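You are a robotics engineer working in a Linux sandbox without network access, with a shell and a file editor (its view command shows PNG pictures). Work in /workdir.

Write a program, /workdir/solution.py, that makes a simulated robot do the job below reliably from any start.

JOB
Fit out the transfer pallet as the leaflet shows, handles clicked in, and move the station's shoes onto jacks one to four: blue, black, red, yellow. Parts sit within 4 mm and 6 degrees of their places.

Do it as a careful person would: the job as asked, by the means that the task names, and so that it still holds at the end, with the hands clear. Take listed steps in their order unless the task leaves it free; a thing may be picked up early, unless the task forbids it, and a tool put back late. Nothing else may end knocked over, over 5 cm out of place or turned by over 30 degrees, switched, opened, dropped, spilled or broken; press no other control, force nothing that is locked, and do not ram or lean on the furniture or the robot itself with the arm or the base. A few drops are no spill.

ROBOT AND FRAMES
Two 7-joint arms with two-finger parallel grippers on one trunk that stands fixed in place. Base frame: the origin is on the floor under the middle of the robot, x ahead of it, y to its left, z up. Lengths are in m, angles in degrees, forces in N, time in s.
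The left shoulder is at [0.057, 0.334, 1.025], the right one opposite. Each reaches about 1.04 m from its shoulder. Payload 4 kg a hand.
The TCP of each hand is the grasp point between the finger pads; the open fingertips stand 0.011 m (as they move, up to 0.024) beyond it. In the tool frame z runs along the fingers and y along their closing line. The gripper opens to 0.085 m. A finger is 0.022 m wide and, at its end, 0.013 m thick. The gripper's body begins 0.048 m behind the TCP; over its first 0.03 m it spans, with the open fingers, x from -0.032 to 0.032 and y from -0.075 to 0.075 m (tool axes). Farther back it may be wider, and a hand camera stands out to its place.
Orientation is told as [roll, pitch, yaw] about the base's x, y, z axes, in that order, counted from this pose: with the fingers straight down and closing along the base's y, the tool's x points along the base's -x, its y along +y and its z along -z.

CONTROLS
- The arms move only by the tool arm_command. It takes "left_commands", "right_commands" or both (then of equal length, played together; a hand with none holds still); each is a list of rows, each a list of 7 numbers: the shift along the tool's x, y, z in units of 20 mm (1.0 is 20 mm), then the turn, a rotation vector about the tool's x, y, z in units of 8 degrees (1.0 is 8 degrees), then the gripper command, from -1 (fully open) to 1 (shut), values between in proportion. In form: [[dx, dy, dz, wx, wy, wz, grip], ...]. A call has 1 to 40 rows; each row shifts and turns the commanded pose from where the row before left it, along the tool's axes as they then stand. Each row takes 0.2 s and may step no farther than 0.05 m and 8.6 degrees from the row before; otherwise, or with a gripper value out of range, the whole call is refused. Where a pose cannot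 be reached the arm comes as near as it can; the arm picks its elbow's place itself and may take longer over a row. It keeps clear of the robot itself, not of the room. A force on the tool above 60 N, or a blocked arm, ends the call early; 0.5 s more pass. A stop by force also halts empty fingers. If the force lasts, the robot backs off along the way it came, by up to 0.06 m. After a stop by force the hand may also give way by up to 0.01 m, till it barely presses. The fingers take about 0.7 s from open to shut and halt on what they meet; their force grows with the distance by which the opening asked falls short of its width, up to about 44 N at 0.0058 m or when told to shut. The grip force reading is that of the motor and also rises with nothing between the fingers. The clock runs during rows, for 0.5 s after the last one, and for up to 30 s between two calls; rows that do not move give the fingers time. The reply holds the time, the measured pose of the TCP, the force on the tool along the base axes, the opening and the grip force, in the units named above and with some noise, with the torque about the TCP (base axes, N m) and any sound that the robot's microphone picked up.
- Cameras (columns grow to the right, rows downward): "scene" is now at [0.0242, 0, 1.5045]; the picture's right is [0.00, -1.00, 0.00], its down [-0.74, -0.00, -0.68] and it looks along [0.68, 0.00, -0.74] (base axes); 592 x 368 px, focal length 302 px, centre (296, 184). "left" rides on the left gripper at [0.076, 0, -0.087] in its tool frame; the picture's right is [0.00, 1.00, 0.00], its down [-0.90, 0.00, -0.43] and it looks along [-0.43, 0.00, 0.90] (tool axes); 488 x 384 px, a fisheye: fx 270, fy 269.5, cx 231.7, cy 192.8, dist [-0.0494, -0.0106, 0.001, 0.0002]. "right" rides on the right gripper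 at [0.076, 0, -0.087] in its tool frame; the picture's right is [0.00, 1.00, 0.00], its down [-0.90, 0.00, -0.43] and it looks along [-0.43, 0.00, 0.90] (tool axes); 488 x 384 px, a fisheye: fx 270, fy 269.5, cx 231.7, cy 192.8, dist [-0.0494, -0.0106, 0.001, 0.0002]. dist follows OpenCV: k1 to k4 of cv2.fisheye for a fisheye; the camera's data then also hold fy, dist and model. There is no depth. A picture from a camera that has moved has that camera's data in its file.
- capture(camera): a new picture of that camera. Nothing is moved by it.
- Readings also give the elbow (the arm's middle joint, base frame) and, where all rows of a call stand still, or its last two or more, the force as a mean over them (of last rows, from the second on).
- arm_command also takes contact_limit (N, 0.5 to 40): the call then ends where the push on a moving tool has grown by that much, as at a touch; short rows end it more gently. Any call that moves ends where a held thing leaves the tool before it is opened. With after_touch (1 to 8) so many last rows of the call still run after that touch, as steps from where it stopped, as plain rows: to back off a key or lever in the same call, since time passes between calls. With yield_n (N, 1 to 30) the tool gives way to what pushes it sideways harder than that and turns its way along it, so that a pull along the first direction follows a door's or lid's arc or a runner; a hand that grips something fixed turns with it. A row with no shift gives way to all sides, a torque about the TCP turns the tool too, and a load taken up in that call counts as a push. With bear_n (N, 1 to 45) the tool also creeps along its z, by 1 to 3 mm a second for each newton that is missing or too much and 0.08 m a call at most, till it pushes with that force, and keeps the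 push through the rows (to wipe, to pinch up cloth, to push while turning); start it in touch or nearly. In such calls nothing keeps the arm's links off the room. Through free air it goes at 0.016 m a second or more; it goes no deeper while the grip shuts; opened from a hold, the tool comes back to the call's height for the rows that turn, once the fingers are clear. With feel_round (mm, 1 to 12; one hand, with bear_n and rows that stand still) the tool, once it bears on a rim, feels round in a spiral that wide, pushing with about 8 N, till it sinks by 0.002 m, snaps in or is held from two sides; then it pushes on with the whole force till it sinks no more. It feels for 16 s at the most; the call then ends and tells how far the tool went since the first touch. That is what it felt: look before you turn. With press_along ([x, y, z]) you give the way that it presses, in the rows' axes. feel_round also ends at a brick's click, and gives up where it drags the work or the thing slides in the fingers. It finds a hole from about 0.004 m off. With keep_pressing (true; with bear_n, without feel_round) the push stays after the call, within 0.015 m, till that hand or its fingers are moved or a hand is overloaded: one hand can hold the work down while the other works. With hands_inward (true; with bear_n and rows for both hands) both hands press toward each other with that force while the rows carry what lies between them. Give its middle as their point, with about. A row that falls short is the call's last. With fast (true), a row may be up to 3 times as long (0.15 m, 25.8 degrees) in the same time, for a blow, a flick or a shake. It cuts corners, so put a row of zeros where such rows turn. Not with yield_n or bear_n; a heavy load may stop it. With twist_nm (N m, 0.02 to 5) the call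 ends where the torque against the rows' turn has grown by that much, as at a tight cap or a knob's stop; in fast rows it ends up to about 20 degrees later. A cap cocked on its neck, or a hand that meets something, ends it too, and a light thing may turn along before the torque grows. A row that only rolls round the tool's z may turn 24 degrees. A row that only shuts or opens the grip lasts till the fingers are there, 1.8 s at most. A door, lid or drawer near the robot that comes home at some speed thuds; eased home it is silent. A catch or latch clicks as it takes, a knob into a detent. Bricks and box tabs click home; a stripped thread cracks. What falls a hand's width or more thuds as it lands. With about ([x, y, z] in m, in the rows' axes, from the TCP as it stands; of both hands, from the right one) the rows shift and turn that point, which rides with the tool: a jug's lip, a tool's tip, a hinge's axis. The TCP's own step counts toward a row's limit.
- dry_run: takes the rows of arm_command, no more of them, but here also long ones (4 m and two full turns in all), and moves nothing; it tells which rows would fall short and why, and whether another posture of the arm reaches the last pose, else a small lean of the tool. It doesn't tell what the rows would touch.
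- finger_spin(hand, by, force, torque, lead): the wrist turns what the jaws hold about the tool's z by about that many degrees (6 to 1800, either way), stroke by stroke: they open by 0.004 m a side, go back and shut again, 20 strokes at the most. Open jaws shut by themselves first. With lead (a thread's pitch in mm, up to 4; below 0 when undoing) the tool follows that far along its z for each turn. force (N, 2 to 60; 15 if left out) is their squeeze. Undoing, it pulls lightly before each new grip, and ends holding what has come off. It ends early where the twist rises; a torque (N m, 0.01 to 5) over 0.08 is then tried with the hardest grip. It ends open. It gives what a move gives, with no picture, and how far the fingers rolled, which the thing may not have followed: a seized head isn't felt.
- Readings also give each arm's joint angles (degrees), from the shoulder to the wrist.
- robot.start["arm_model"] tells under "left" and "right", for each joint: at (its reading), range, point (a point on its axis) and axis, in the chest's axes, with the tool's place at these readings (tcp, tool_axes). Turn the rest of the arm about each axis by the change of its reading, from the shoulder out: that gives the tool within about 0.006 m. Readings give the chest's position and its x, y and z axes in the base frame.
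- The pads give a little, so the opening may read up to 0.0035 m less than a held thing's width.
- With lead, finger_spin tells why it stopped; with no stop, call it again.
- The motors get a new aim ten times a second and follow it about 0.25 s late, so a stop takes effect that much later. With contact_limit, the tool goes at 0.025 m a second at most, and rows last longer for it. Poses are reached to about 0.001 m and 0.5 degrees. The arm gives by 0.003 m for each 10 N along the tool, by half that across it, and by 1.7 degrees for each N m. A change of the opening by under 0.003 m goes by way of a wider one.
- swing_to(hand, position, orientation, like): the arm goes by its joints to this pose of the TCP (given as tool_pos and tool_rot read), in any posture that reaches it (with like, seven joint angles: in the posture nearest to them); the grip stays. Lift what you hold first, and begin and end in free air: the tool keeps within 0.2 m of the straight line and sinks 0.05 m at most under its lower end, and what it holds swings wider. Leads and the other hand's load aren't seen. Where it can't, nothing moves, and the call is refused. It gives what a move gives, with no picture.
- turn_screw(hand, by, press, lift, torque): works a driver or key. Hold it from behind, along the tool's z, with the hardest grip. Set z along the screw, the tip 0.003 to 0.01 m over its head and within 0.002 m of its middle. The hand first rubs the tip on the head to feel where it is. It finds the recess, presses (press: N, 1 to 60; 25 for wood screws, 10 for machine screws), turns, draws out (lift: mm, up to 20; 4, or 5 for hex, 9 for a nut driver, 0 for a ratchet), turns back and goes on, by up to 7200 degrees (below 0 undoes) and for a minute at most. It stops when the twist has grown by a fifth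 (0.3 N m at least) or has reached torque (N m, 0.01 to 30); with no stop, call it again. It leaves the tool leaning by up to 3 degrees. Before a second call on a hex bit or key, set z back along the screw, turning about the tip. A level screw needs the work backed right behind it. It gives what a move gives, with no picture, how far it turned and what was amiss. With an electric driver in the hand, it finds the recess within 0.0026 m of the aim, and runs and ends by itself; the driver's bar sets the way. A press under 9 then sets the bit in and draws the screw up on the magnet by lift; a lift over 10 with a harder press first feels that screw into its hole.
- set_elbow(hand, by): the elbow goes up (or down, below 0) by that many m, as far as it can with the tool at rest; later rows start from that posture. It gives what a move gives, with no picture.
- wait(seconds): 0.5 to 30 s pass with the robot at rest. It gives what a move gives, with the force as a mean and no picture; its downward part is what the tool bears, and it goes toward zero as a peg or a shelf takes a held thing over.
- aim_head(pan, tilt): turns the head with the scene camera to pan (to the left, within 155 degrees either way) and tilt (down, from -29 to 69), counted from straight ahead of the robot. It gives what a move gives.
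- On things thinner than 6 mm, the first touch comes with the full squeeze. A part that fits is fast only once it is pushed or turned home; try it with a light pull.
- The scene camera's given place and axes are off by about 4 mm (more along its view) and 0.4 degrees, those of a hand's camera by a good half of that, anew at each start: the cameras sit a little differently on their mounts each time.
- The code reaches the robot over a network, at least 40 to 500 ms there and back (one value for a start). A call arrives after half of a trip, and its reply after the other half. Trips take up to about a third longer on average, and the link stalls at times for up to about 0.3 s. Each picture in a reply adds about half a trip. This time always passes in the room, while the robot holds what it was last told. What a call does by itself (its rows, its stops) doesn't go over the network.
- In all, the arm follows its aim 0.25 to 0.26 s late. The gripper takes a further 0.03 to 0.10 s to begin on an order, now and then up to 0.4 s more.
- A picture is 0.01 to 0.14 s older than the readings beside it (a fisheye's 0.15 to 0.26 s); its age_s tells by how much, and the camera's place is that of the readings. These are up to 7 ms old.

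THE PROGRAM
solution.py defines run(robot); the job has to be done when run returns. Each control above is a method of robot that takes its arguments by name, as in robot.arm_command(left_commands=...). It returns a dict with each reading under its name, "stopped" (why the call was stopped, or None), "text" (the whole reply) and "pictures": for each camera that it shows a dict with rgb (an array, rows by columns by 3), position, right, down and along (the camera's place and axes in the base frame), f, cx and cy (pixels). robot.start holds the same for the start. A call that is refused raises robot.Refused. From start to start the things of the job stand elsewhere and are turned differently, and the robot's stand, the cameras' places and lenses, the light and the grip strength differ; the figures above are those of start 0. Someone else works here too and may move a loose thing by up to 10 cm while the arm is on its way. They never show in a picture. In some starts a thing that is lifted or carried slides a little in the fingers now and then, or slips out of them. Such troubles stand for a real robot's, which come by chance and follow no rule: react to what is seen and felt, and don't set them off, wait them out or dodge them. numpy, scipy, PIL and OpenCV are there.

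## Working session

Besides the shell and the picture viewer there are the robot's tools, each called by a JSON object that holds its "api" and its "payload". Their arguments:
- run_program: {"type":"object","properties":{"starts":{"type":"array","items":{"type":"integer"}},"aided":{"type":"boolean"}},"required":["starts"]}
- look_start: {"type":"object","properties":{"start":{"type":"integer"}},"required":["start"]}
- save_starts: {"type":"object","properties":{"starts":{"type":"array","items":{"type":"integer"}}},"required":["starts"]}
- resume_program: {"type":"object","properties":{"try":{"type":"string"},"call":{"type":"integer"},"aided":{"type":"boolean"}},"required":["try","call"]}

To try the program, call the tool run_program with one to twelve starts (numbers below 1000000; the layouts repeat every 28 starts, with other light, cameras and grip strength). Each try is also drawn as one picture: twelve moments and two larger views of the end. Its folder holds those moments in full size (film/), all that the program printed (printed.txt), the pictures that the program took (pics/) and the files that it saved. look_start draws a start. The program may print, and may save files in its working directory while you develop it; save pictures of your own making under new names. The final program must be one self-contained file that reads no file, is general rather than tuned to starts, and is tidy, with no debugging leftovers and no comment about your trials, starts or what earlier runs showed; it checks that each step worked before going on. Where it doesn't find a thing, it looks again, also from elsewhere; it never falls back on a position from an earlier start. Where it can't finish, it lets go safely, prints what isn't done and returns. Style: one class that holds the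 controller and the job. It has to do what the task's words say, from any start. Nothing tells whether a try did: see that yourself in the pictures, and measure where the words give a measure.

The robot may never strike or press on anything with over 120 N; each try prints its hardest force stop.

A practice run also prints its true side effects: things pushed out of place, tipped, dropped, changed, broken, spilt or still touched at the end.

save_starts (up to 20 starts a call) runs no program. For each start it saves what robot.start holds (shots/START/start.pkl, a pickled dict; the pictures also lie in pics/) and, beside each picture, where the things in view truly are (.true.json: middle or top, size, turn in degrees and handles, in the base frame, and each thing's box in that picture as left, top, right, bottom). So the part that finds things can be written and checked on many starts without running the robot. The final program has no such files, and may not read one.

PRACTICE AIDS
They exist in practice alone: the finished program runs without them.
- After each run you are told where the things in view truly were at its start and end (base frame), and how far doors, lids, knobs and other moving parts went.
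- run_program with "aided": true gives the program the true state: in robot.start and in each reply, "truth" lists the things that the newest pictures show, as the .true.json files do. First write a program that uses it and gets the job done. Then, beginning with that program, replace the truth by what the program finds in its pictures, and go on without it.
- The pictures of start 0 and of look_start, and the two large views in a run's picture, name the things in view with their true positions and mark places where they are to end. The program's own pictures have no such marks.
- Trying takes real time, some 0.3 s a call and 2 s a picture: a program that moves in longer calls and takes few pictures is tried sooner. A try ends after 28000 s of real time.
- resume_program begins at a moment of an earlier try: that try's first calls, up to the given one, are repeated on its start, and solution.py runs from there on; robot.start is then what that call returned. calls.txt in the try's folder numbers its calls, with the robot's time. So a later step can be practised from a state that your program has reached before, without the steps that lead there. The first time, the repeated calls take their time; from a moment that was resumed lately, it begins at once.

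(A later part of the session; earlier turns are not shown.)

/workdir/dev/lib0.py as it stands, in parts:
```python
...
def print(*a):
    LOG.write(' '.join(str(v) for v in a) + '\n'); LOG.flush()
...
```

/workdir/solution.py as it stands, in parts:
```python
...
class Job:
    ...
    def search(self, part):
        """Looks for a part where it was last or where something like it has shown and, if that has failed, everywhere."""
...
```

```bash
cd /workdir && sed -n 1,370p src/55_job.py
```

```text
    # ------------------------------------------------------------ moving

    def measured(self, hand):
        return pose(self.reply[hand + '_tool_pos'], turn('xyz', *self.reply[hand + '_tool_rot']) @ FINGERS_DOWN)

    def width(self, hand):
        return self.reply[hand + '_gripper_width']

    def force(self, hand):
        return np.array(self.reply[hand + '_wrist_force'])

    def load(self, hand):
        return next((part for part in self.parts if part.hand == hand), None)

    def set_aim(self, hand, tool):
        self.aim[hand] = tool
        if part := self.load(hand):
            part.frame = tool @ part.hold

    def take(self, reply):
        self.reply = reply
        self.listen(reply)

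    def listen(self, reply):
        """A snap or a pop comes from the handle that is nearest to a hand."""
        snap, pop = reply['text'].rfind('snap'), reply['text'].rfind('pop')
        handles = [part for part in self.parts if part.kind == 'handle' and part.frame is not None]
        if snap != pop and handles:
            handle = min(handles, key=lambda part: min(apart(part.frame, tool)[0] for tool in self.aim.values()))
            handle.clicked, handle.presses = snap > pop, 0

    def pause(self):
        self.take(self.robot.wait(seconds=0.5))

    def send(self, hand, poses, **limits):
        """Takes a hand through poses that lie a row apart; False if it was stopped on the way."""
        for first in range(0, len(poses), 40):
            chunk = poses[first:first + 40]
            steps = inverse(np.r_[self.aim[hand][None], chunk[:-1]]) @ chunk
            rows = np.c_[steps[:, :3, 3] / 0.02, np.degrees(spin_of(steps[:, :3, :3])) / 8,
                         np.full(len(chunk), 1 - 2 * self.opening[hand] / WIDEST)]
            self.take(self.robot.arm_command(**{hand + '_commands': rows.tolist()}, **limits))
            astray = self.reply['stopped'] or 'out of reach' in self.reply['text']
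            self.set_aim(hand, self.measured(hand) if astray else chunk[-1])
            self.feel_load(hand)
            if astray:
                return False
        return True

    def feel_load(self, hand):
        """Notices when a part has left the fingers, or has slid so far that they hold it by a thinner place."""
        part = self.load(hand)
        if part and self.width(hand) < 0.35 * part.width:
            part.slips += 1
            part.shunned.append((hand, part.grip, 1.5 * (part.last[2, 2] < 0.9999)))
            self.pause()
            if self.width(hand) > 0.003:
                part.width, part.unsure = self.width(hand) + 0.001, True
                raise RuntimeError(f'the {part.name} has slid far in the fingers')
            self.lose(part)
            raise RuntimeError(f'the {part.name} has left the {hand} hand')

    def glide(self, hand, goal, stride=0.02, **limits):
        return self.send(hand, sweep(self.aim[hand], goal, stride=stride), **limits)

    def set_opening(self, hand, opening):
        if opening != self.opening[hand]:
            self.opening[hand] = opening
            self.send(hand, np.array([self.aim[hand]] * 2))

    def relief(self, hand, *others):
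        """How high a hand and its load have to pass over each cell of the plan, to clear all things and the other hands."""
        heights = np.zeros(PLAN.shape[:2], np.float32)
        if self.inland is not None:
            points = np.concatenate([self.obstacles(self.load(hand)), *(carry(self.aim[other], hand_shape(85).skin) for other in others)])
            blind = not self.load(hand) or any(part.frame is None for part in self.parts)
            heights[self.inland > -0.03] = self.bench + (0.11 if blind else 0.005)
            np.maximum.at(heights, plan_cells(points), points[:, 2])
        return cv2.dilate(heights, cv2.getStructuringElement(cv2.MORPH_ELLIPSE, (9, 9))) + 0.022

    def body(self, hand):
        """Points on a hand and on what it holds, in the tool frame."""
        part, skin = self.load(hand), hand_shape(round(self.width(hand) / MM)).skin
        return np.r_[skin, carry(part.hold, part.shape.probes)] if part else skin

    def headroom(self, hand, tools):
        """By how much each tool pose has to be raised to pass over all that is under the hand and its load,
        which may hang any way about the pads once it has slid."""
        points, part = self.body(hand), self.load(hand)
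        if part and part.unsure:
            pads = pose((0, 0, fingertip(part.width) - 0.01))
            swings = pads @ pose(rotation=turn('y', range(0, 360, 20))) @ inverse(pads)
            points = np.concatenate([points, *carry(swings @ part.hold, part.shape.probes)])
        return under(self.relief(hand, OTHER[hand]), carry(tools, points))

    def travel(self, hand, goal):
        """Up, over all that stands between, and down to a pose."""
        for attempt in range(3):
            if alike(self.aim[hand], goal, 0.004, 2):
                return
            joints = self.reply[hand + '_joint angles']
            if attempt or joints[1] < 0 or abs(joints[2]) > 75 and not self.load(hand):
                self.unwind(hand)
            twist, stride = SIDE[hand] * self.reply[hand + '_joint angles'][6], 0.025 if self.load(hand) else 0.035
            path = course(hand, self.aim[hand], goal, twist, stride)
            needed = maximum_filter(path[:, 2, 3] + self.headroom(hand, path), 3, mode='nearest')
            path[:, 2, 3] = np.minimum(np.maximum.accumulate(needed), np.maximum.accumulate(needed[::-1])[::-1])
            self.send(hand, through(self.aim[hand], *(within_reach(hand, tool) for tool in path), goal, stride=stride))
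            if self.reply['stopped'] and 'left the tool' not in self.reply['text']:
                self.glide(hand, shifted(self.aim[hand], 0.03 * UP), contact_limit=10)
                raise RuntimeError(f'the {hand} arm has met something')
        if not alike(self.aim[hand], goal, 0.008, 4):
            raise RuntimeError(f'the {hand} hand did not get where it was sent')

    def unwind(self, hand):
        """Lifts a hand clear and brings its arm back to the posture with the elbow up."""
        self.glide(hand, within_reach(hand, shifted(self.aim[hand], UP * self.headroom(hand, shifted(self.aim[hand], -UP * 0.06)))))
        tool = self.aim[hand]
        _, roll, bend, twist = posture(hand, tool)
        like = [-SIDE[hand] * bearing(hand, backed(tool, WRIST)[:3, 3]), 35, 0, 80, SIDE[hand] * roll, bend, SIDE[hand] * twist]
        try:
            self.take(self.robot.swing_to(hand=hand, position=tool[:3, 3].tolist(), like=np.array(like).tolist(),
                                          orientation=Rotation.from_matrix(tool[:3, :3] @ FINGERS_DOWN).as_euler('xyz', degrees=True).tolist()))
        except self.robot.Refused:
            self.take(self.robot.set_elbow(hand=hand, by=0.3))
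        self.set_aim(hand, self.measured(hand))
        self.feel_load(hand)

    def call_on(self, hand):
        """Gets the other arm out of this one's way."""
        self.travel(OTHER[hand], home(OTHER[hand]))

    def back_off(self, hand, distance=APPROACH):
        self.glide(hand, backed(self.aim[hand], distance), stride=0.01)

    def relax(self, hand, idle):
        """Gives way to what pushes a hand sideways."""
        for _ in range(2):
            self.pause()
            push = (self.force(hand) - idle) * (1, 1, 0)
            if np.linalg.norm(push) < 2.5:
                break
            self.glide(hand, shifted(self.aim[hand], np.clip(0.25 * MM * push, -0.003, 0.003)))

    # ------------------------------------------------------------ seeing

    def look(self, camera):
        self.pause()
        reply = self.robot.capture(camera=camera)
        self.listen(reply)
        picture = reply['pictures'][camera]
        self.pictures += 1
        view = develop(picture, self.gains[camera])
        self.gains[camera], view.camera = view.gain, camera
        frame = pose(picture['position'], Rotation.from_matrix(np.c_[picture['right'], picture['down'], picture['along']]).as_matrix())
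        if camera in HANDS:
            tool = frame @ inverse(CAMERA)
            self.set_aim(camera, pose((tool + self.measured(camera))[:3, 3] / 2, tool[:3, :3]))
            self.feel_load(camera)
            frame = self.aim[camera] @ CAMERA
        view.frame, view.hands = frame @ self.mounts[camera], []
        for hand, tool in self.aim.items():
            elbow = np.array(self.reply[hand + '_elbow'])
            view.hands += [(hand_shape(round(self.width(hand) / MM)), tool), limb(shoulder(hand), elbow), limb(elbow, backed(tool, WRIST)[:3, 3])]
        return expect(view, self.things())

    def render(self, views, *without):
        return [expect(view, self.things(*without)) for view in views]

    def look_from(self, hand, tools):
        views = []
        for tool in tools:
            self.travel(hand, tool)
            self.set_opening(hand, WIDEST)
            views.append(self.look(hand))
        return views

    def look_round(self, hand, point, count=4, ahead=-1.0):
        """Pictures of a point from several sides; ahead is the least part of the line of sight that lies along x."""
        self.call_on(hand)
        tools = vantages(hand, point, 0.24, self.bench + 0.15, self.pictures)
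        return self.look_from(hand, unlike(hand, tools[(tools @ CAMERA)[:, 0, 2] > ahead][:130], count))

    def tour(self):
        """Pictures of all that the arms can reach, from the head and from both hands; each tour takes them a little differently."""
        for hand in HANDS:
            self.travel(hand, home(hand))
        views = [self.look('scene')]
        for hand, sideways in (('left', (0.47, 0.15)), ('right', (-0.5, -0.15))):
            points = [(0.59, sideways[0], 0), (0.78, 0.85 * sideways[0], 0), (0.78, 0.7 * sideways[1], 0), (0.59, sideways[1], 0)]
            points = points + UP * (self.bench + 0.02) + np.random.default_rng(self.pictures).uniform(-0.03, 0.03, (4, 3)) * (0.5, 1, 0)
            self.call_on(hand)
            views += self.look_from(hand, [looking_at(point, pointing(tilt), 0.33) for point, tilt in zip(points, (20, 32, 32, 20))])
        return views

    def survey(self):
        """Finds the pallet, calibrates the cameras on it, then finds all else."""
        views = self.tour()
        pallet = find_fixture(views, 'pallet', self.bench + PALLET_HEIGHT * MM, 0.55, 0.95)
        if pallet.quality < 0.15:
            raise RuntimeError('the pallet is not in the pictures')
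        for hand in HANDS[::-1]:
            views += self.look_round(hand, carry(pallet.frame, (0, 0.07 * SIDE[hand] + 0.07, 0)))
        frame, errors = calibrate(views, shape_of('pallet'), pallet.frame)
        for view in views:
            view.frame = view.frame @ errors[view.camera]
        if fit(views, shape_of('pallet'), frame, leeway(*[0.1] * 6), reaches=(2,))[1] < 0.45:
            raise RuntimeError('what looked like the pallet does not fit its shape')
        self.mounts = {camera: mount @ errors[camera] for camera, mount in self.mounts.items()}
        self.settle_in(views, frame)

    def settle_in(self, views, frame):
        self.fixtures = {'pallet': SimpleNamespace(shape=shape_of('pallet'), frame=frame)}
        x, self.bench = frame[0, 3], frame[2, 3] - PALLET_HEIGHT * MM
        self.inland = bench_map(views, self.bench)
        for kinds in (['shoe'], TELLTALES):
            for name, (height, nearest, farthest) in FIXTURES.items():
                wide = self.render(views[:9], self.fixtures.get(name))
                found = find_fixture(wide, name, self.bench + height * MM, x + nearest, x + farthest)
                self.fixtures[name] = SimpleNamespace(shape=shape_of(name), frame=found.frame)
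            self.locate(views, kinds)
        self.refit(views, 'station', leeway(5, 5, 1, 0.01, 0.01, 2))

    def refit(self, views, name, errors):
        """Fits a fixture anew, and looks for it if it does not show where it was; what stands in the pallet goes with it."""
        fixture = self.fixtures[name]
        seen = judged(views, fixture.shape, *fit(self.render(views, fixture), fixture.shape, fixture.frame, errors, reaches=(6, 4, 3, 2, 2)))
        if seen.agreeing < 0.3 and seen.covered > 0.1:
            x, _, height = fixture.frame[:3, 3]
            seen = find_fixture(self.render([*views, self.look('scene')], fixture), name, height, x - 0.12, x + 0.12)
        if seen.agreeing > 0.35:
            before = fixture.frame
            for part in [self.filler(*place) for place in PLACES if name == 'pallet']:
                if part:
                    part.frame = seen.frame @ inverse(before) @ part.frame
            fixture.frame = seen.frame
            if not alike(before, seen.frame, 0.015, 5):
                raise RuntimeError(f'the {name} has moved')

    def lose(self, part):
        if part.hand:
            part.last = shifted(part.frame, UP * (self.bench - part.frame[2, 3]))
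        elif part.frame is not None:
            part.last = part.frame
        part.frame, part.hand, part.hunch = None, None, part.last

    def review(self, views, *without):
        """Checks the resting parts that show well, shoes first. One that has moved a little is placed anew; one that is gone
        counts as lost, unless a lost shoe may be hiding it."""
        self.render(views)
        for part in self.things(*self.fixtures.values(), *without)[::-1]:
            close = [view for view in views if np.linalg.norm(view.frame[:3, 3] - part.frame[:3, 3]) < 0.42]
            shoes = self.shoes_over(part)
            if not close or part.hand or part.clicked or resemblance(close, part.shape, part.frame)[1] < 0.4 or any(map(self.is_placed, shoes)):
                continue
            stays = judged(close, part.shape, *fit(self.render(close, part), part.shape, part.frame, leeway(*[0.15] * 6), reaches=(3, 2)))
            if stays.match < PLAIN:
                seen = polish(close, part.shape, [part.frame], self.ground()) if len(close) > 2 else judged(
                    close, part.shape, *fit(close, part.shape, part.frame, leeway(2, 2, 2, 1.5, 1.5, 2), reaches=(5, 3, 2)))
                bar = STILL - 0.15 * bool(shoes)
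                if len(close) > 2 and seen.match > max(stays.match + 0.1, 0.55) and not sits(part, seen.frame, 0.003, 4):
                    part.frame = self.grounded(seen.frame)
                elif missing(part, stays, bar) and (len(close) > 2 or missing(part, seen, bar)):
                    if part.kind == 'shoe' or not any(shoe.searches < 2 for shoe in self.lost('shoe')):
                        self.lose(part)
            self.render(close)

    def shoes_over(self, part):
        point = carry(part.frame, part.shape.middle)
        shoes = [other for other in self.parts if other.kind == 'shoe' != part.kind and other.frame is not None and not other.hand]
        return [shoe for shoe in shoes if np.linalg.norm((carry(shoe.frame, shoe.shape.probes) - point)[:, :2], axis=1).min() < 0.015]

    def locate(self, views, kinds=TELLTALES):
        """Finds lost parts in the views: first where they would be expected, then wherever their colours show."""
        inside, ground = self.inland[::2, ::2] > -0.01, self.ground()
        spots = PLAN[::2, ::2][inside.any(axis=1)][:, inside.any(axis=0)]
        grid = (spots[:, :, None] + UP * (self.bench + np.arange(0.006, 0.15, 0.012))[:, None]).astype(np.float32)
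        for kind in kinds:
            shape, tried = shape_of('leather' if kind == 'shoe' else kind), []
            hints = [[part.last] for part in self.lost(kind) if part.last is not None]
            hints += [[self.fixtures['station'].frame @ jack] for jack in JACKS if kind == 'shoe']
            for number in range(5):
                names = [part.name for part in self.lost(kind)]
                if not names:
                    break
                self.render(views)
                paints = [paint for paint in TELLTALES[kind] if number and (paint not in SHOE_ORDER or paint in names)]
                seeds = [(paint, seed) for paint in paints for seed in clusters(views, [paint], grid, shape.radius / 0.06, len(names) + 2 * number - 2)]
                for paint, seed in seeds:
                    if all(paint != old or np.linalg.norm(seed - spot) > 0.02 for old, spot in tried) and (close := nearest_views(views, seed)):
                        tried.append((paint, seed))
                        hints.append(find_near(close, shape, seed, paint, ground))
                finds = [polish(close, shape, frames, ground) for frames in hints if (close := nearest_views(views, carry(frames[0], shape.middle)))]
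                finds = [found.frame for found in sorted(finds, key=merit_of, reverse=True) if found.quality > 0.6 * SURE]
                hints = [[frame] for frame in finds if self.plausible(shape, frame) and not self.adopt(views, kind, shape, frame, SURE + 0.1 * (number < 2))]
            for part, (frame,) in zip(self.lost(kind), hints):
                part.hunch = frame

    def ground(self):
        return ground_map(self.fixtures, self.bench)

    def lost(self, kind):
        return [part for part in self.parts if part.kind == kind and part.frame is None]

    def plausible(self, shape, frame):
        """Whether a thing could rest at a pose: on the bench or on something else, and not inside it."""
        points = carry(frame, shape.skin)
        gaps = cKDTree(self.obstacles()).query(points, distance_upper_bound=0.01)[0]
        lowest = points[:, 2].min() - self.bench
        return (self.inland[plan_cells(carry(frame, shape.middle))] > -0.015 and lowest > -0.006 and buried(shape, frame, self.ground()) < 0.08
                and min(lowest, gaps.min()) < 0.006 and (gaps < 0.004).mean() < 0.4)

    def adopt(self, views, kind, shape, frame, bar):
        """Gives a find of some quality to the lost part that it looks like; on the leaflet, or where the fingers have shut on
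        nothing, it has to be better."""
        lost = self.lost(kind)
        close = self.render(nearest_views(views, carry(frame, shape.middle))) if lost else []
        if not close:
            return False
        found = refine(close, shape, frame, reaches=(3, 2))
        if kind == 'shoe':
            colour = max(SHOE_ORDER, key=lambda name: resemblance(close, shape_of(name), frame, [name])[0] - 0.15 * (name == 'black'))
            lost = [part for part in lost if part.name == colour]
        on_leaflet = cKDTree(carry(self.fixtures['leaflet'].frame, shape_of('leaflet').skin)).query(carry(frame, shape.probes))[0] < 0.015
        bar += 0.15 * (on_leaflet.mean() > 0.25 or any(kind == own != 'shoe' and apart(frame, old)[0] < 0.03 for own, old in self.phantoms))
        if not lost or found.quality < bar or found.covered < 0.9:
            return False
        part = min(lost, key=lambda part: np.inf if part.last is None else apart(part.last, frame)[0])
        unmoved = part.last is not None and apart(part.last, frame)[0] < 0.004
        part.clicked, part.alarms = part.clicked and unmoved, (part.alarms + 1) * unmoved
        part.frame, part.searches = self.grounded(found.frame), 0
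        return True

    def grounded(self, frame):
        """The pose, at the exact height of the ground, a socket or a jack if it stands upright about that high."""
        ground = self.ground()[plan_cells(frame[:3, 3])]
        jacks = self.bench + np.array([STATION_HEIGHT + PLATE_TOP - STATION_SINK, PALLET_HEIGHT + PLATE_TOP - SOCKET_DEPTH]) * MM
        drop = min(frame[2, 3] - np.r_[ground, max(ground - SOCKET_DEPTH * MM, self.bench), jacks], key=abs)
        return shifted(frame, -UP * drop) if frame[2, 2] > 0.9999 and abs(drop) < (0.004 if ground > self.bench else 0.007) else frame

    def search(self, part):
        """Looks for a part where it was last or where something like it has shown and, if that has failed, everywhere."""
        part.searches += 1
        if part.hunch is None or part.searches % 2 == 0:
            views = self.tour()
        else:
            point = carry(part.hunch, part.shape.middle)
            views = self.look_round('left' if point[1] > 0.03 else 'right', point) + [self.look('scene')]
        self.refit(views, 'pallet', leeway(2, 2, 1, 0.01, 0.01, 0.5))
        for _ in range(2):
            self.review(views)
            if any(other.frame is None for other in self.parts):
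                self.locate(views)

    def check(self):
        """A last look at the pallet from several sides, and under the toes, where a shoe may keep its rest leaning."""
        middle, front = carry(self.fixtures['pallet'].frame, [(0, 0, 0.04), (REST_X * MM, 0, 0.04)])
        views = self.look_round('right', middle) + self.look_round('right', front, 3, ahead=0.75)
        self.refit(views, 'pallet', leeway(2, 2, 1, 0.01, 0.01, 0.5))
        self.review(views)
        for rest in [part for part in self.parts if part.kind == 'rest' and self.is_placed(part)]:
            seen = judged(views, rest.shape, *fit(self.render(views, rest), rest.shape, rest.frame, leeway(0.7, 0.7, 0.01, 4, 4, 1), rest.frame))
            if seen.match > STILL and not sits(rest, seen.frame, 0.003):
                rest.frame = seen.frame

    # ------------------------------------------------------------ handling

    def fetch(self, part, plan):
        part.moves += 1
        pinned = part.kind == 'shoe' and part.frame[2, 2] > 0.99
```

```bash
cd /workdir && sed -n 371,700p src/55_job.py
```

```text
        if plan.cost > 2 * LAST_RESORT and not pinned or part.slips > 2 and part.frame[2, 2] < 0.93:
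            push = self.way_out(part)
            if np.isfinite(push.cost) and (not np.isfinite(plan.cost) or push.frees and part.pushes < 2 + part.moves / 3):
                return self.push(part, push)
        if not np.isfinite(plan.cost):
            self.lose(part)
            raise RuntimeError(f'no grip gets the {part.name} on its way')
        hand = plan.hand
        self.call_on(hand)
        self.travel(hand, backed(part.frame @ plan.grip.frame, APPROACH))
        self.close_on(hand, part, plan.grip)
        part.last = part.frame
        self.attach(hand, part, plan.grip)
        self.lift(part)
        self.sight_load(part)

    def lift(self, part):
        """Lifts a part out of where it rests. Where it catches it is rocked a little, and in the end left there."""
        hand, start, force = part.hand, self.aim[part.hand], 40 if part.clicked else 15
        part.clicked, part.presses = False, 0
        for _ in range(8):
            self.send(hand, through(self.aim[hand], *(within_reach(hand, tool) for tool in self.way_up(part)), stride=0.005), contact_limit=force)
            if not self.reply['stopped']:
                return
            self.glide(hand, nudged(start, self.chance.normal(size=6) * leeway(0, 0, 0, 2, 2, 2), part.last), stride=0.005)
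        self.glide(hand, start)
        part.shunned.append((hand, part.grip, 4))
        self.let_go(part)
        raise RuntimeError(f'the {part.name} is stuck')

    def close_on(self, hand, part, grip):
        """From the start of the way in: looks, goes in, looks again and shuts the fingers on a part."""
        try:
            self.set_opening(hand, grip.opening)
            for arrived in (False, True):
                self.sight_part(hand, part, arrived)
                tool = part.frame @ grip.frame
                if not arrived:
                    self.glide(hand, backed(tool, APPROACH))
                if not self.glide(hand, tool, stride=0.005, contact_limit=6) and not alike(self.aim[hand], tool, 0.004, 4):
                    part.shunned.append((hand, grip.frame, 4))
                    raise RuntimeError(f'the {hand} hand met something on its way to the {part.name}')
            self.set_opening(hand, 0.0)
            width = self.width(hand)
            if not max(0.004, grip.width - 0.010) < width < grip.width + 0.007:
                part.shunned.append((hand, grip.frame, 4))
                self.set_opening(hand, grip.opening)
                if not part.hand:
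                    self.phantoms += [(part.kind, part.frame)] * (width < 0.004)
                    self.lose(part)
                raise RuntimeError(f'the {hand} hand did not shut on the {part.name}')
        except RuntimeError:
            self.back_off(hand)
            raise

    def sight_part(self, hand, part, arrived):
        """Measures a part in a picture from the hand that is to take it, and checks on what stands around it."""
        view = self.look(hand)
        fresh = not arrived and not part.hand
        if fresh:
            known = len(self.things())
            self.review([view], part)
            if len(self.things()) < known:
                raise RuntimeError(f'something near the {part.name} has moved')
        seen = (track if fresh else follow)(self.render([view], part), part.shape, part.frame, *self.doubt(part, fresh))
        if seen.covered > 0.1 and missing(part, seen, STILL if fresh else STILL - 0.17):
            if not part.hand:
                self.lose(part)
            raise RuntimeError(f'the {part.name} is not where it was')
        middle, before, part.frame = pose(part.shape.middle), part.frame, seen.frame
        if not alike(before @ middle, part.frame @ middle, 0.008, 10):
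            raise RuntimeError(f'the {part.name} has shifted')

    def doubt(self, part, fresh):
        """How far a part may be from where it is thought to be: not tilted if it stands upright, and a shoe that has just
        been seen on a pin can only turn about that. Returns errors and their axes."""
        sideways = 7 if fresh else 2.5
        if part.hand or part.frame[2, 2] < 0.9999:
            return leeway(sideways, sideways, 2, 2, 2, sideways), None
        if part.kind == 'shoe' and not fresh:
            return leeway(0.1, 0.1, 0.01, 0.01, 0.01, sideways), part.frame
        return leeway(sideways, sideways, 0.01 if part.kind == 'shoe' else 1.5, 0.01, 0.01, sideways), None

    def attach(self, hand, part, grip):
        """Measures a part in the shut fingers before it is moved."""
        view, = self.render([self.look(hand)], part)
        seen = follow([view], part.shape, part.frame, *self.doubt(part, False))
        part.hand, part.grip, part.width, part.misses = hand, grip.frame, self.width(hand) + 0.001, 0
        self.note_hold(part, seen.frame if seen.match > STILL - 0.1 else part.frame, view)

    def note_hold(self, part, frame, view):
        """Keeps how a part lies in the hand, and how it looks from there so that a slide will show."""
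        part.frame, part.hold, part.unsure = frame, inverse(self.aim[part.hand]) @ frame, False
        part.seeming = as_seen(view, part.shape, frame)
        seen = judged([view], part.seeming, *fit([view], part.seeming, frame, leeway(*[0.1] * 6), reaches=(2,)))
        part.bar = min(seen.match - 0.15, 0.66 if part.kind == 'rest' else 0.55)

    def play(self, part):
        """How a held part may have moved between the pads: mostly down, or about their closing line. Returns errors and their axes."""
        pads = backed(self.aim[part.hand], 0.01 - fingertip(part.width))
        down = np.degrees(np.arctan2(-pads[2, 0], -pads[2, 2]))
        return leeway(2.5, 0.5, 4, 0.6, 9 if part.kind == 'shoe' else 5, 0.8), pads @ pose(rotation=turn('y', down))

    def sight_load(self, part):
        """Follows a small slide of a held part in that hand's picture; after a large one its pose is unsure."""
        view, = self.render([self.look(part.hand)], part)
        seen = follow([view], part.seeming, part.frame, *self.play(part))
        part.unsure |= seen.match < part.bar or not alike(seen.frame, part.frame, 0.012, 9)
        sagged = part.kind == 'shoe' and abs(spin_of(seen.frame[:3, :3] @ part.frame[:3, :3].T) @ self.aim[part.hand][:3, 1]) > np.radians(1.2)
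        if seen.match > part.bar and (sagged or edge_shift(view, part.seeming, part.frame, seen.frame) > 2.5):
            part.frame, part.hold = seen.frame, inverse(self.aim[part.hand]) @ seen.frame
        return view

    def measure_load(self, part):
        """Measures a part that is held between the arms in pictures from both hands; False if it does not show there."""
        other = OTHER[part.hand]
        tools = vantages(other, carry(part.frame, part.shape.middle), 0.17 + 1.2 * part.shape.radius, self.bench + 0.13, self.pictures)
        clear = self.headroom(other, tools) == 0
        views = self.look_from(other, unlike(other, tools[clear & np.isfinite(reaching_over(other, tools))][:80], 2 + part.unsure))
        views = self.render(views + [self.look(part.hand)], part)
        errors, axes = self.play(part)
        errors = np.hypot(errors, leeway(1, 1.5, 1, 2, 1, 2))
        seen = track(views, part.shape, part.frame, errors, axes)
        if seen.match < PLAIN:
            seen = max(seen, track(views, part.shape, part.frame, errors * (3, 1.5, 2, 3, 5, 3), axes), key=merit_of)
        self.note_hold(part, seen.frame, views[-1])
        part.unsure = seen.match < STILL - 0.05
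        return not part.unsure

    def inspect(self, part):
        """Shows a held part to the other hand, tipping it as little as may be."""
        hand = part.hand
        tools = self.meeting_spots(part) @ inverse(part.hold)
        tool = tools[(reaching_over(hand, tools) - 10 * ATTITUDES[:, 2] @ part.frame[2, :3]).argmin()]
        self.call_on(hand)
        self.travel(hand, within_reach(hand, shifted(tool, UP * self.headroom(hand, tool))))
        return self.measure_load(part)

    def deliver(self, part):
        part.moves += 0.5
        part.shunned += [(part.hand, part.grip, 1.5)] * bool(part.unsure)
        if part.moves > MOST_MOVES + 1 or part.unsure and not self.inspect(part):
            return self.abandon(part)
        goals, clear_of = part.errand
        plan = self.plan(part, goals if part.moves < MOST_MOVES and part.misses < 2 else [], clear_of=clear_of)
        if not np.isfinite(plan.cost):
            self.abandon(part)
        elif plan.taking:
            self.hand_over(part, plan)
        else:
            self.set_down(part, plan)

    def hand_over(self, part, plan):
        def skins(frame):
            taken = frame @ plan.taking.frame
            return np.concatenate([carry(tool, self.body(taker)) for tool in (taken, backed(taken, 2 * APPROACH))])

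        giver, taker = part.hand, OTHER[part.hand]
        self.call_on(giver)
        given, taken, relief = plan.target @ inverse(part.hold), plan.target @ plan.taking.frame, self.relief(giver)
        shifts = np.array(list(product((-0.06, -0.03, 0, 0.03), (-0.06, -0.03, 0, 0.03, 0.06), [0.0])))
        shifts[:, 2] = under(relief, np.r_[carry(given, self.body(giver)), skins(plan.target)] + shifts[:, None])
        effort = sum(strain(hand, shifted(tool, shifts)).clip(0, 20) for hand, tool in ((giver, given), (taker, taken), (taker, backed(taken, APPROACH))))
        self.travel(giver, within_reach(giver, shifted(given, shifts[(effort + 15 * np.linalg.norm(shifts, axis=1)).argmin()])))
        before = part.hold
        if not self.measure_load(part):
            return self.abandon(part)
        if not alike(before @ plan.taking.frame, part.hold @ plan.taking.frame, 0.008, 8) or under(relief, skins(part.frame)) > 0.02:
            return
        try:
            self.travel(taker, within_reach(taker, backed(part.frame @ plan.taking.frame, 2 * APPROACH)))
            self.glide(taker, backed(part.frame @ plan.taking.frame, APPROACH), contact_limit=8)
            self.close_on(taker, part, plan.taking)
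        except RuntimeError:
            part.shunned.append((taker, plan.taking.frame, 4))
            raise
        release = part.width + SLACKS[0][0]
        self.attach(taker, part, plan.taking)
        self.set_opening(giver, min(release, WIDEST))
        self.back_off(giver, 2 * APPROACH)
        self.call_on(taker)
        self.sight_load(part)

    def set_down(self, part, plan):
        """Brings a part over its place, lowers it till it sits, and lets go."""
        hand, target = part.hand, plan.target
        hover = UP * (target.depth + 0.018)
        self.call_on(hand)
        self.travel(hand, shifted(target.frame, hover) @ inverse(part.hold))
        for spiral in (5, 8):
            seat = self.line_up(part, target, hover)
            if not alike(inverse(part.hold), plan.grip.frame, 0.006, 4.5):
                return
            if self.insert(part, seat, target, spiral):
                break
            self.glide(hand, shifted(self.aim[hand], UP * (hover[2] - self.height_over(part, seat))), stride=0.005)
        else:
            part.misses, part.unsure = part.misses + 1, True
            part.shunned += [(hand, inverse(part.hold), 4)] * (part.misses > 1)
            part.moves += 2 * (part.misses > 2)
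            raise RuntimeError(f'the {part.name} does not go into its place')
        part.hand, part.frame, part.alarms, part.slips = None, seat, 0, 0
        if target.base == 'pallet':
            self.setbacks = 0
            for other in self.parts:
                other.moves = min(other.moves, MOST_MOVES - 4)
        self.set_opening(hand, plan.release)
        self.back_off(hand)
        view = self.look(hand)
        if part.kind == 'shoe' and target.depth:
            seen = track(self.render([view], part), part.shape, seat, *self.doubt(part, False))
            part.frame = seen.frame if seen.match > PLAIN else seat
        self.review([view])

    def line_up(self, part, target, hover):
        """Measures part and place in one picture taken from over the place; returns the part's pose when it sits."""
        hand, seat = part.hand, target.frame
        for _ in range(3):
            view = self.sight_load(part)
            if part.unsure:
                raise RuntimeError(f'the {part.name} has slid in the fingers')
            if target.base:
                self.refit([view], target.base, leeway(1.5, 1.5, 0.5, 0.01, 0.01, 0.2))
                seat = self.fixtures[target.base].frame @ target.local
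            goal = shifted(seat, hover) @ inverse(part.hold)
            if alike(self.aim[hand], goal, 0.008, 3):
                break
            self.glide(hand, goal, stride=0.006)
        return seat

    def height_over(self, part, seat):
        return (self.measured(part.hand) @ part.hold)[2, 3] - seat[2, 3]

    def bear_down(self, hand, poses, force, **how):
        """Takes a hand through poses while it pushes straight down."""
        self.send(hand, poses, bear_n=force, press_along=(-UP @ self.aim[hand][:3, :3]).tolist(), **how)
        self.set_aim(hand, self.measured(hand))

    def insert(self, part, seat, target, spiral):
        """Lowers a part till it touches, feels for the hole if that is the rim, and presses it home; True if it is in."""
        hand, tool = part.hand, seat @ inverse(part.hold)
        snapping = part.kind == 'handle' and target.base

        def on_rim():
            return self.height_over(part, seat) > max(target.depth - 0.006, 0.005)

        def home():
            return part.clicked if snapping else self.height_over(part, seat) < 0.0025

        self.set_aim(hand, self.measured(hand))
        idle = self.force(hand)
        self.send(hand, through(self.aim[hand], shifted(tool, UP * (target.depth + 0.01)), shifted(tool, -UP * 0.008), stride=0.0015), contact_limit=3)
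        if target.depth and on_rim():
            touch = self.height_over(part, seat)
            self.bear_down(hand, self.aim[hand][None], 3, feel_round=spiral)
            if touch > target.depth + 0.002 and touch - self.height_over(part, seat) > 0.75 * target.depth:      # it hangs lower than it seemed
                part.frame = shifted(part.frame, UP * (target.depth - touch))
                part.hold = inverse(self.aim[hand]) @ part.frame
        for force in (6, 10) if target.depth else ():
            if not home() and not on_rim():
                self.relax(hand, idle)
                self.glide(hand, shifted(self.aim[hand], -UP * (self.height_over(part, seat) + (force + 4) * MM)), stride=0.0015, contact_limit=force)
        if part.clicked:
            return True
        if abs(self.height_over(part, seat)) > 0.004:
            self.sight_load(part)
        if part.kind == 'shoe' and target.depth and not on_rim():
            self.relax(hand, idle)
            frame = self.measured(hand) @ part.hold
            self.glide(hand, pose(frame[:3, 3], turn('z', heading(seat) - heading(frame))) @ pose(-frame[:3, 3]) @ self.aim[hand])
        return not target.depth or not part.unsure and self.height_over(part, seat) < (0.005 if part.kind in ('post', 'rest') else 0.008)

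    def abandon(self, part):
        """Lowers a part that has nowhere to go, as it is held, onto a free spot of the bench and lets go."""
        hand, middle = part.hand, carry(part.frame, part.shape.middle)
        spots = PLAN[::5, ::5][self.inland[::5, ::5] > 0.05] + UP * self.bench
        gaps = cKDTree(self.obstacles(part)).query(spots, distance_upper_bound=0.1)[0]
        prices = 4 * ramp(gaps, 0.1, 0.02) + 8 * ramp(self.inland[plan_cells(spots)], 0.16, 0.05) + np.linalg.norm(spots - middle, axis=1)
        prices += 8 * ramp(spots[:, 0], FARTHEST - 0.06, FARTHEST + 0.1)
        height = middle[2] - carry(self.aim[hand], self.body(hand))[:, 2].min()
        tools = pose(spots[:, None] + UP * (height + 0.03), turn('z', range(-90, 91, 30))) @ pose(-middle) @ self.aim[hand]
        prices = (prices[:, None] + strain(hand, tools).clip(0, 20) + strain(hand, shifted(tools, UP * 0.1)).clip(0, 20)).ravel()
        best = np.argsort(prices)[:500]
        tools = tools.reshape(-1, 4, 4)[best]
        tool = tools[(prices[best] + 60 * self.headroom(hand, tools)).argmin()]
        with suppress(RuntimeError):
            self.call_on(hand)
            self.travel(hand, shifted(tool, UP * self.headroom(hand, tool)))
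        lowest = carry(self.aim[hand], self.body(hand))[:, 2].min()
        self.glide(hand, shifted(self.aim[hand], UP * (self.bench - 0.01 - lowest)), stride=0.004, contact_limit=3)
        self.let_go(part)

    def let_go(self, part):
        """Opens the hand where a part bears on something; how it then lies has to be looked for."""
        hand, part.hand = part.hand, None
        self.lose(part)
        self.set_opening(hand, min(part.width + SLACKS[0][0], WIDEST))
        self.back_off(hand)

    def poke(self, plan, way, force):
        """Brings the shut fingertips to a pose, goes on along a way till they push with a force, and backs off; True if they got to its end."""
        self.call_on(plan.hand)
        self.travel(plan.hand, backed(plan.tool, APPROACH))
        self.set_opening(plan.hand, 0.0)
        if free := self.glide(plan.hand, plan.tool, stride=0.005, contact_limit=5):
            free = self.glide(plan.hand, shifted(plan.tool, way), stride=0.004, contact_limit=force)
            self.glide(plan.hand, shifted(self.aim[plan.hand], -0.006 * unit(way)))
        self.back_off(plan.hand)
        return free

    def press(self, part):
        """Presses a handle that stands in its holes till it clicks."""
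        part.presses += 1
        points = carry(part.frame, [(x, 0, part.shape.vertices[:, 2].max() + 0.012) for x in (0, -0.015, 0.015)])
        plan = self.poking(part, points, (0, 1, 1), np.zeros(3))
        if np.isfinite(plan.cost):
            self.poke(plan, -UP * 0.035, 10 + 10 * part.presses)

    def push(self, part, plan):
        """Pushes a part along the bench, then looks where it has got to; a push that is blocked counts twice."""
        part.pushes, part.slips = part.pushes + 1, min(part.slips, 1)
        part.pushes += not self.poke(plan, plan.way, 8)
        part.frame = shifted(part.frame, 0.7 * plan.way)
        self.lose(part)


def run(robot):
    Job(robot).run()
```

```bash
cd /workdir && python3 - <<'E'
import ast,re,collections
s=open('solution.py').read()
t=ast.parse(s)
names=collections.Counter()
for n in ast.walk(t):
    if isinstance(n,ast.Name) and isinstance(n.ctx,ast.Load): names[n.id]+=1
    if isinstance(n,ast.Attribute) and isinstance(n.ctx,ast.Load): names[n.attr]+=1
for n in ast.walk(t):
    if isinstance(n,(ast.FunctionDef,ast.ClassDef)) and not names[n.name]: print('unused def',n.name)
    if isinstance(n,ast.Name) and isinstance(n.ctx,ast.Store) and not names[n.id] and n.id!='_': print('unused name',n.id,n.lineno)
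    if isinstance(n,(ast.Import,ast.ImportFrom)):
        for a in n.names:
            if not names[a.asname or a.name]: print('unused import',a.name)
print([l for l in s.splitlines() if re.search(r'open\(|pickle|truth|debug|TODO|start \d|trial',l)])
print([l.strip() for l in s.splitlines() if 'print(' in l])
E
mkdir -p dev/src_031 && cp src/* dev/src_031/ && cp solution.py dev/solution_031.py && md5sum solution.py; df -h /workdir | tail -1
```

```text
unused def __init__
['            mount, trial = blocks[1 + cameras.index(view.camera)], SimpleNamespace(**vars(view))', '            trial.frame = nudged(view.frame, state[mount] + state[own], view.frame)', '            found = edge_matches(trial, shape, nudged(start, state[:6], axes), reach)', '                rows[:, mount] = rows[:, own] = -twist_rows(found, trial.frame)']
["print('Setback:', setback)", "print('Setback:', setback)", "print('Not done: ' + '; '.join(undone) if undone else 'The pallet is fitted out.')"]
f7fcf35d8a55f20922d68ea580de2e37  solution.py
/dev/vda        252G  4.7G   77G   6% /
```

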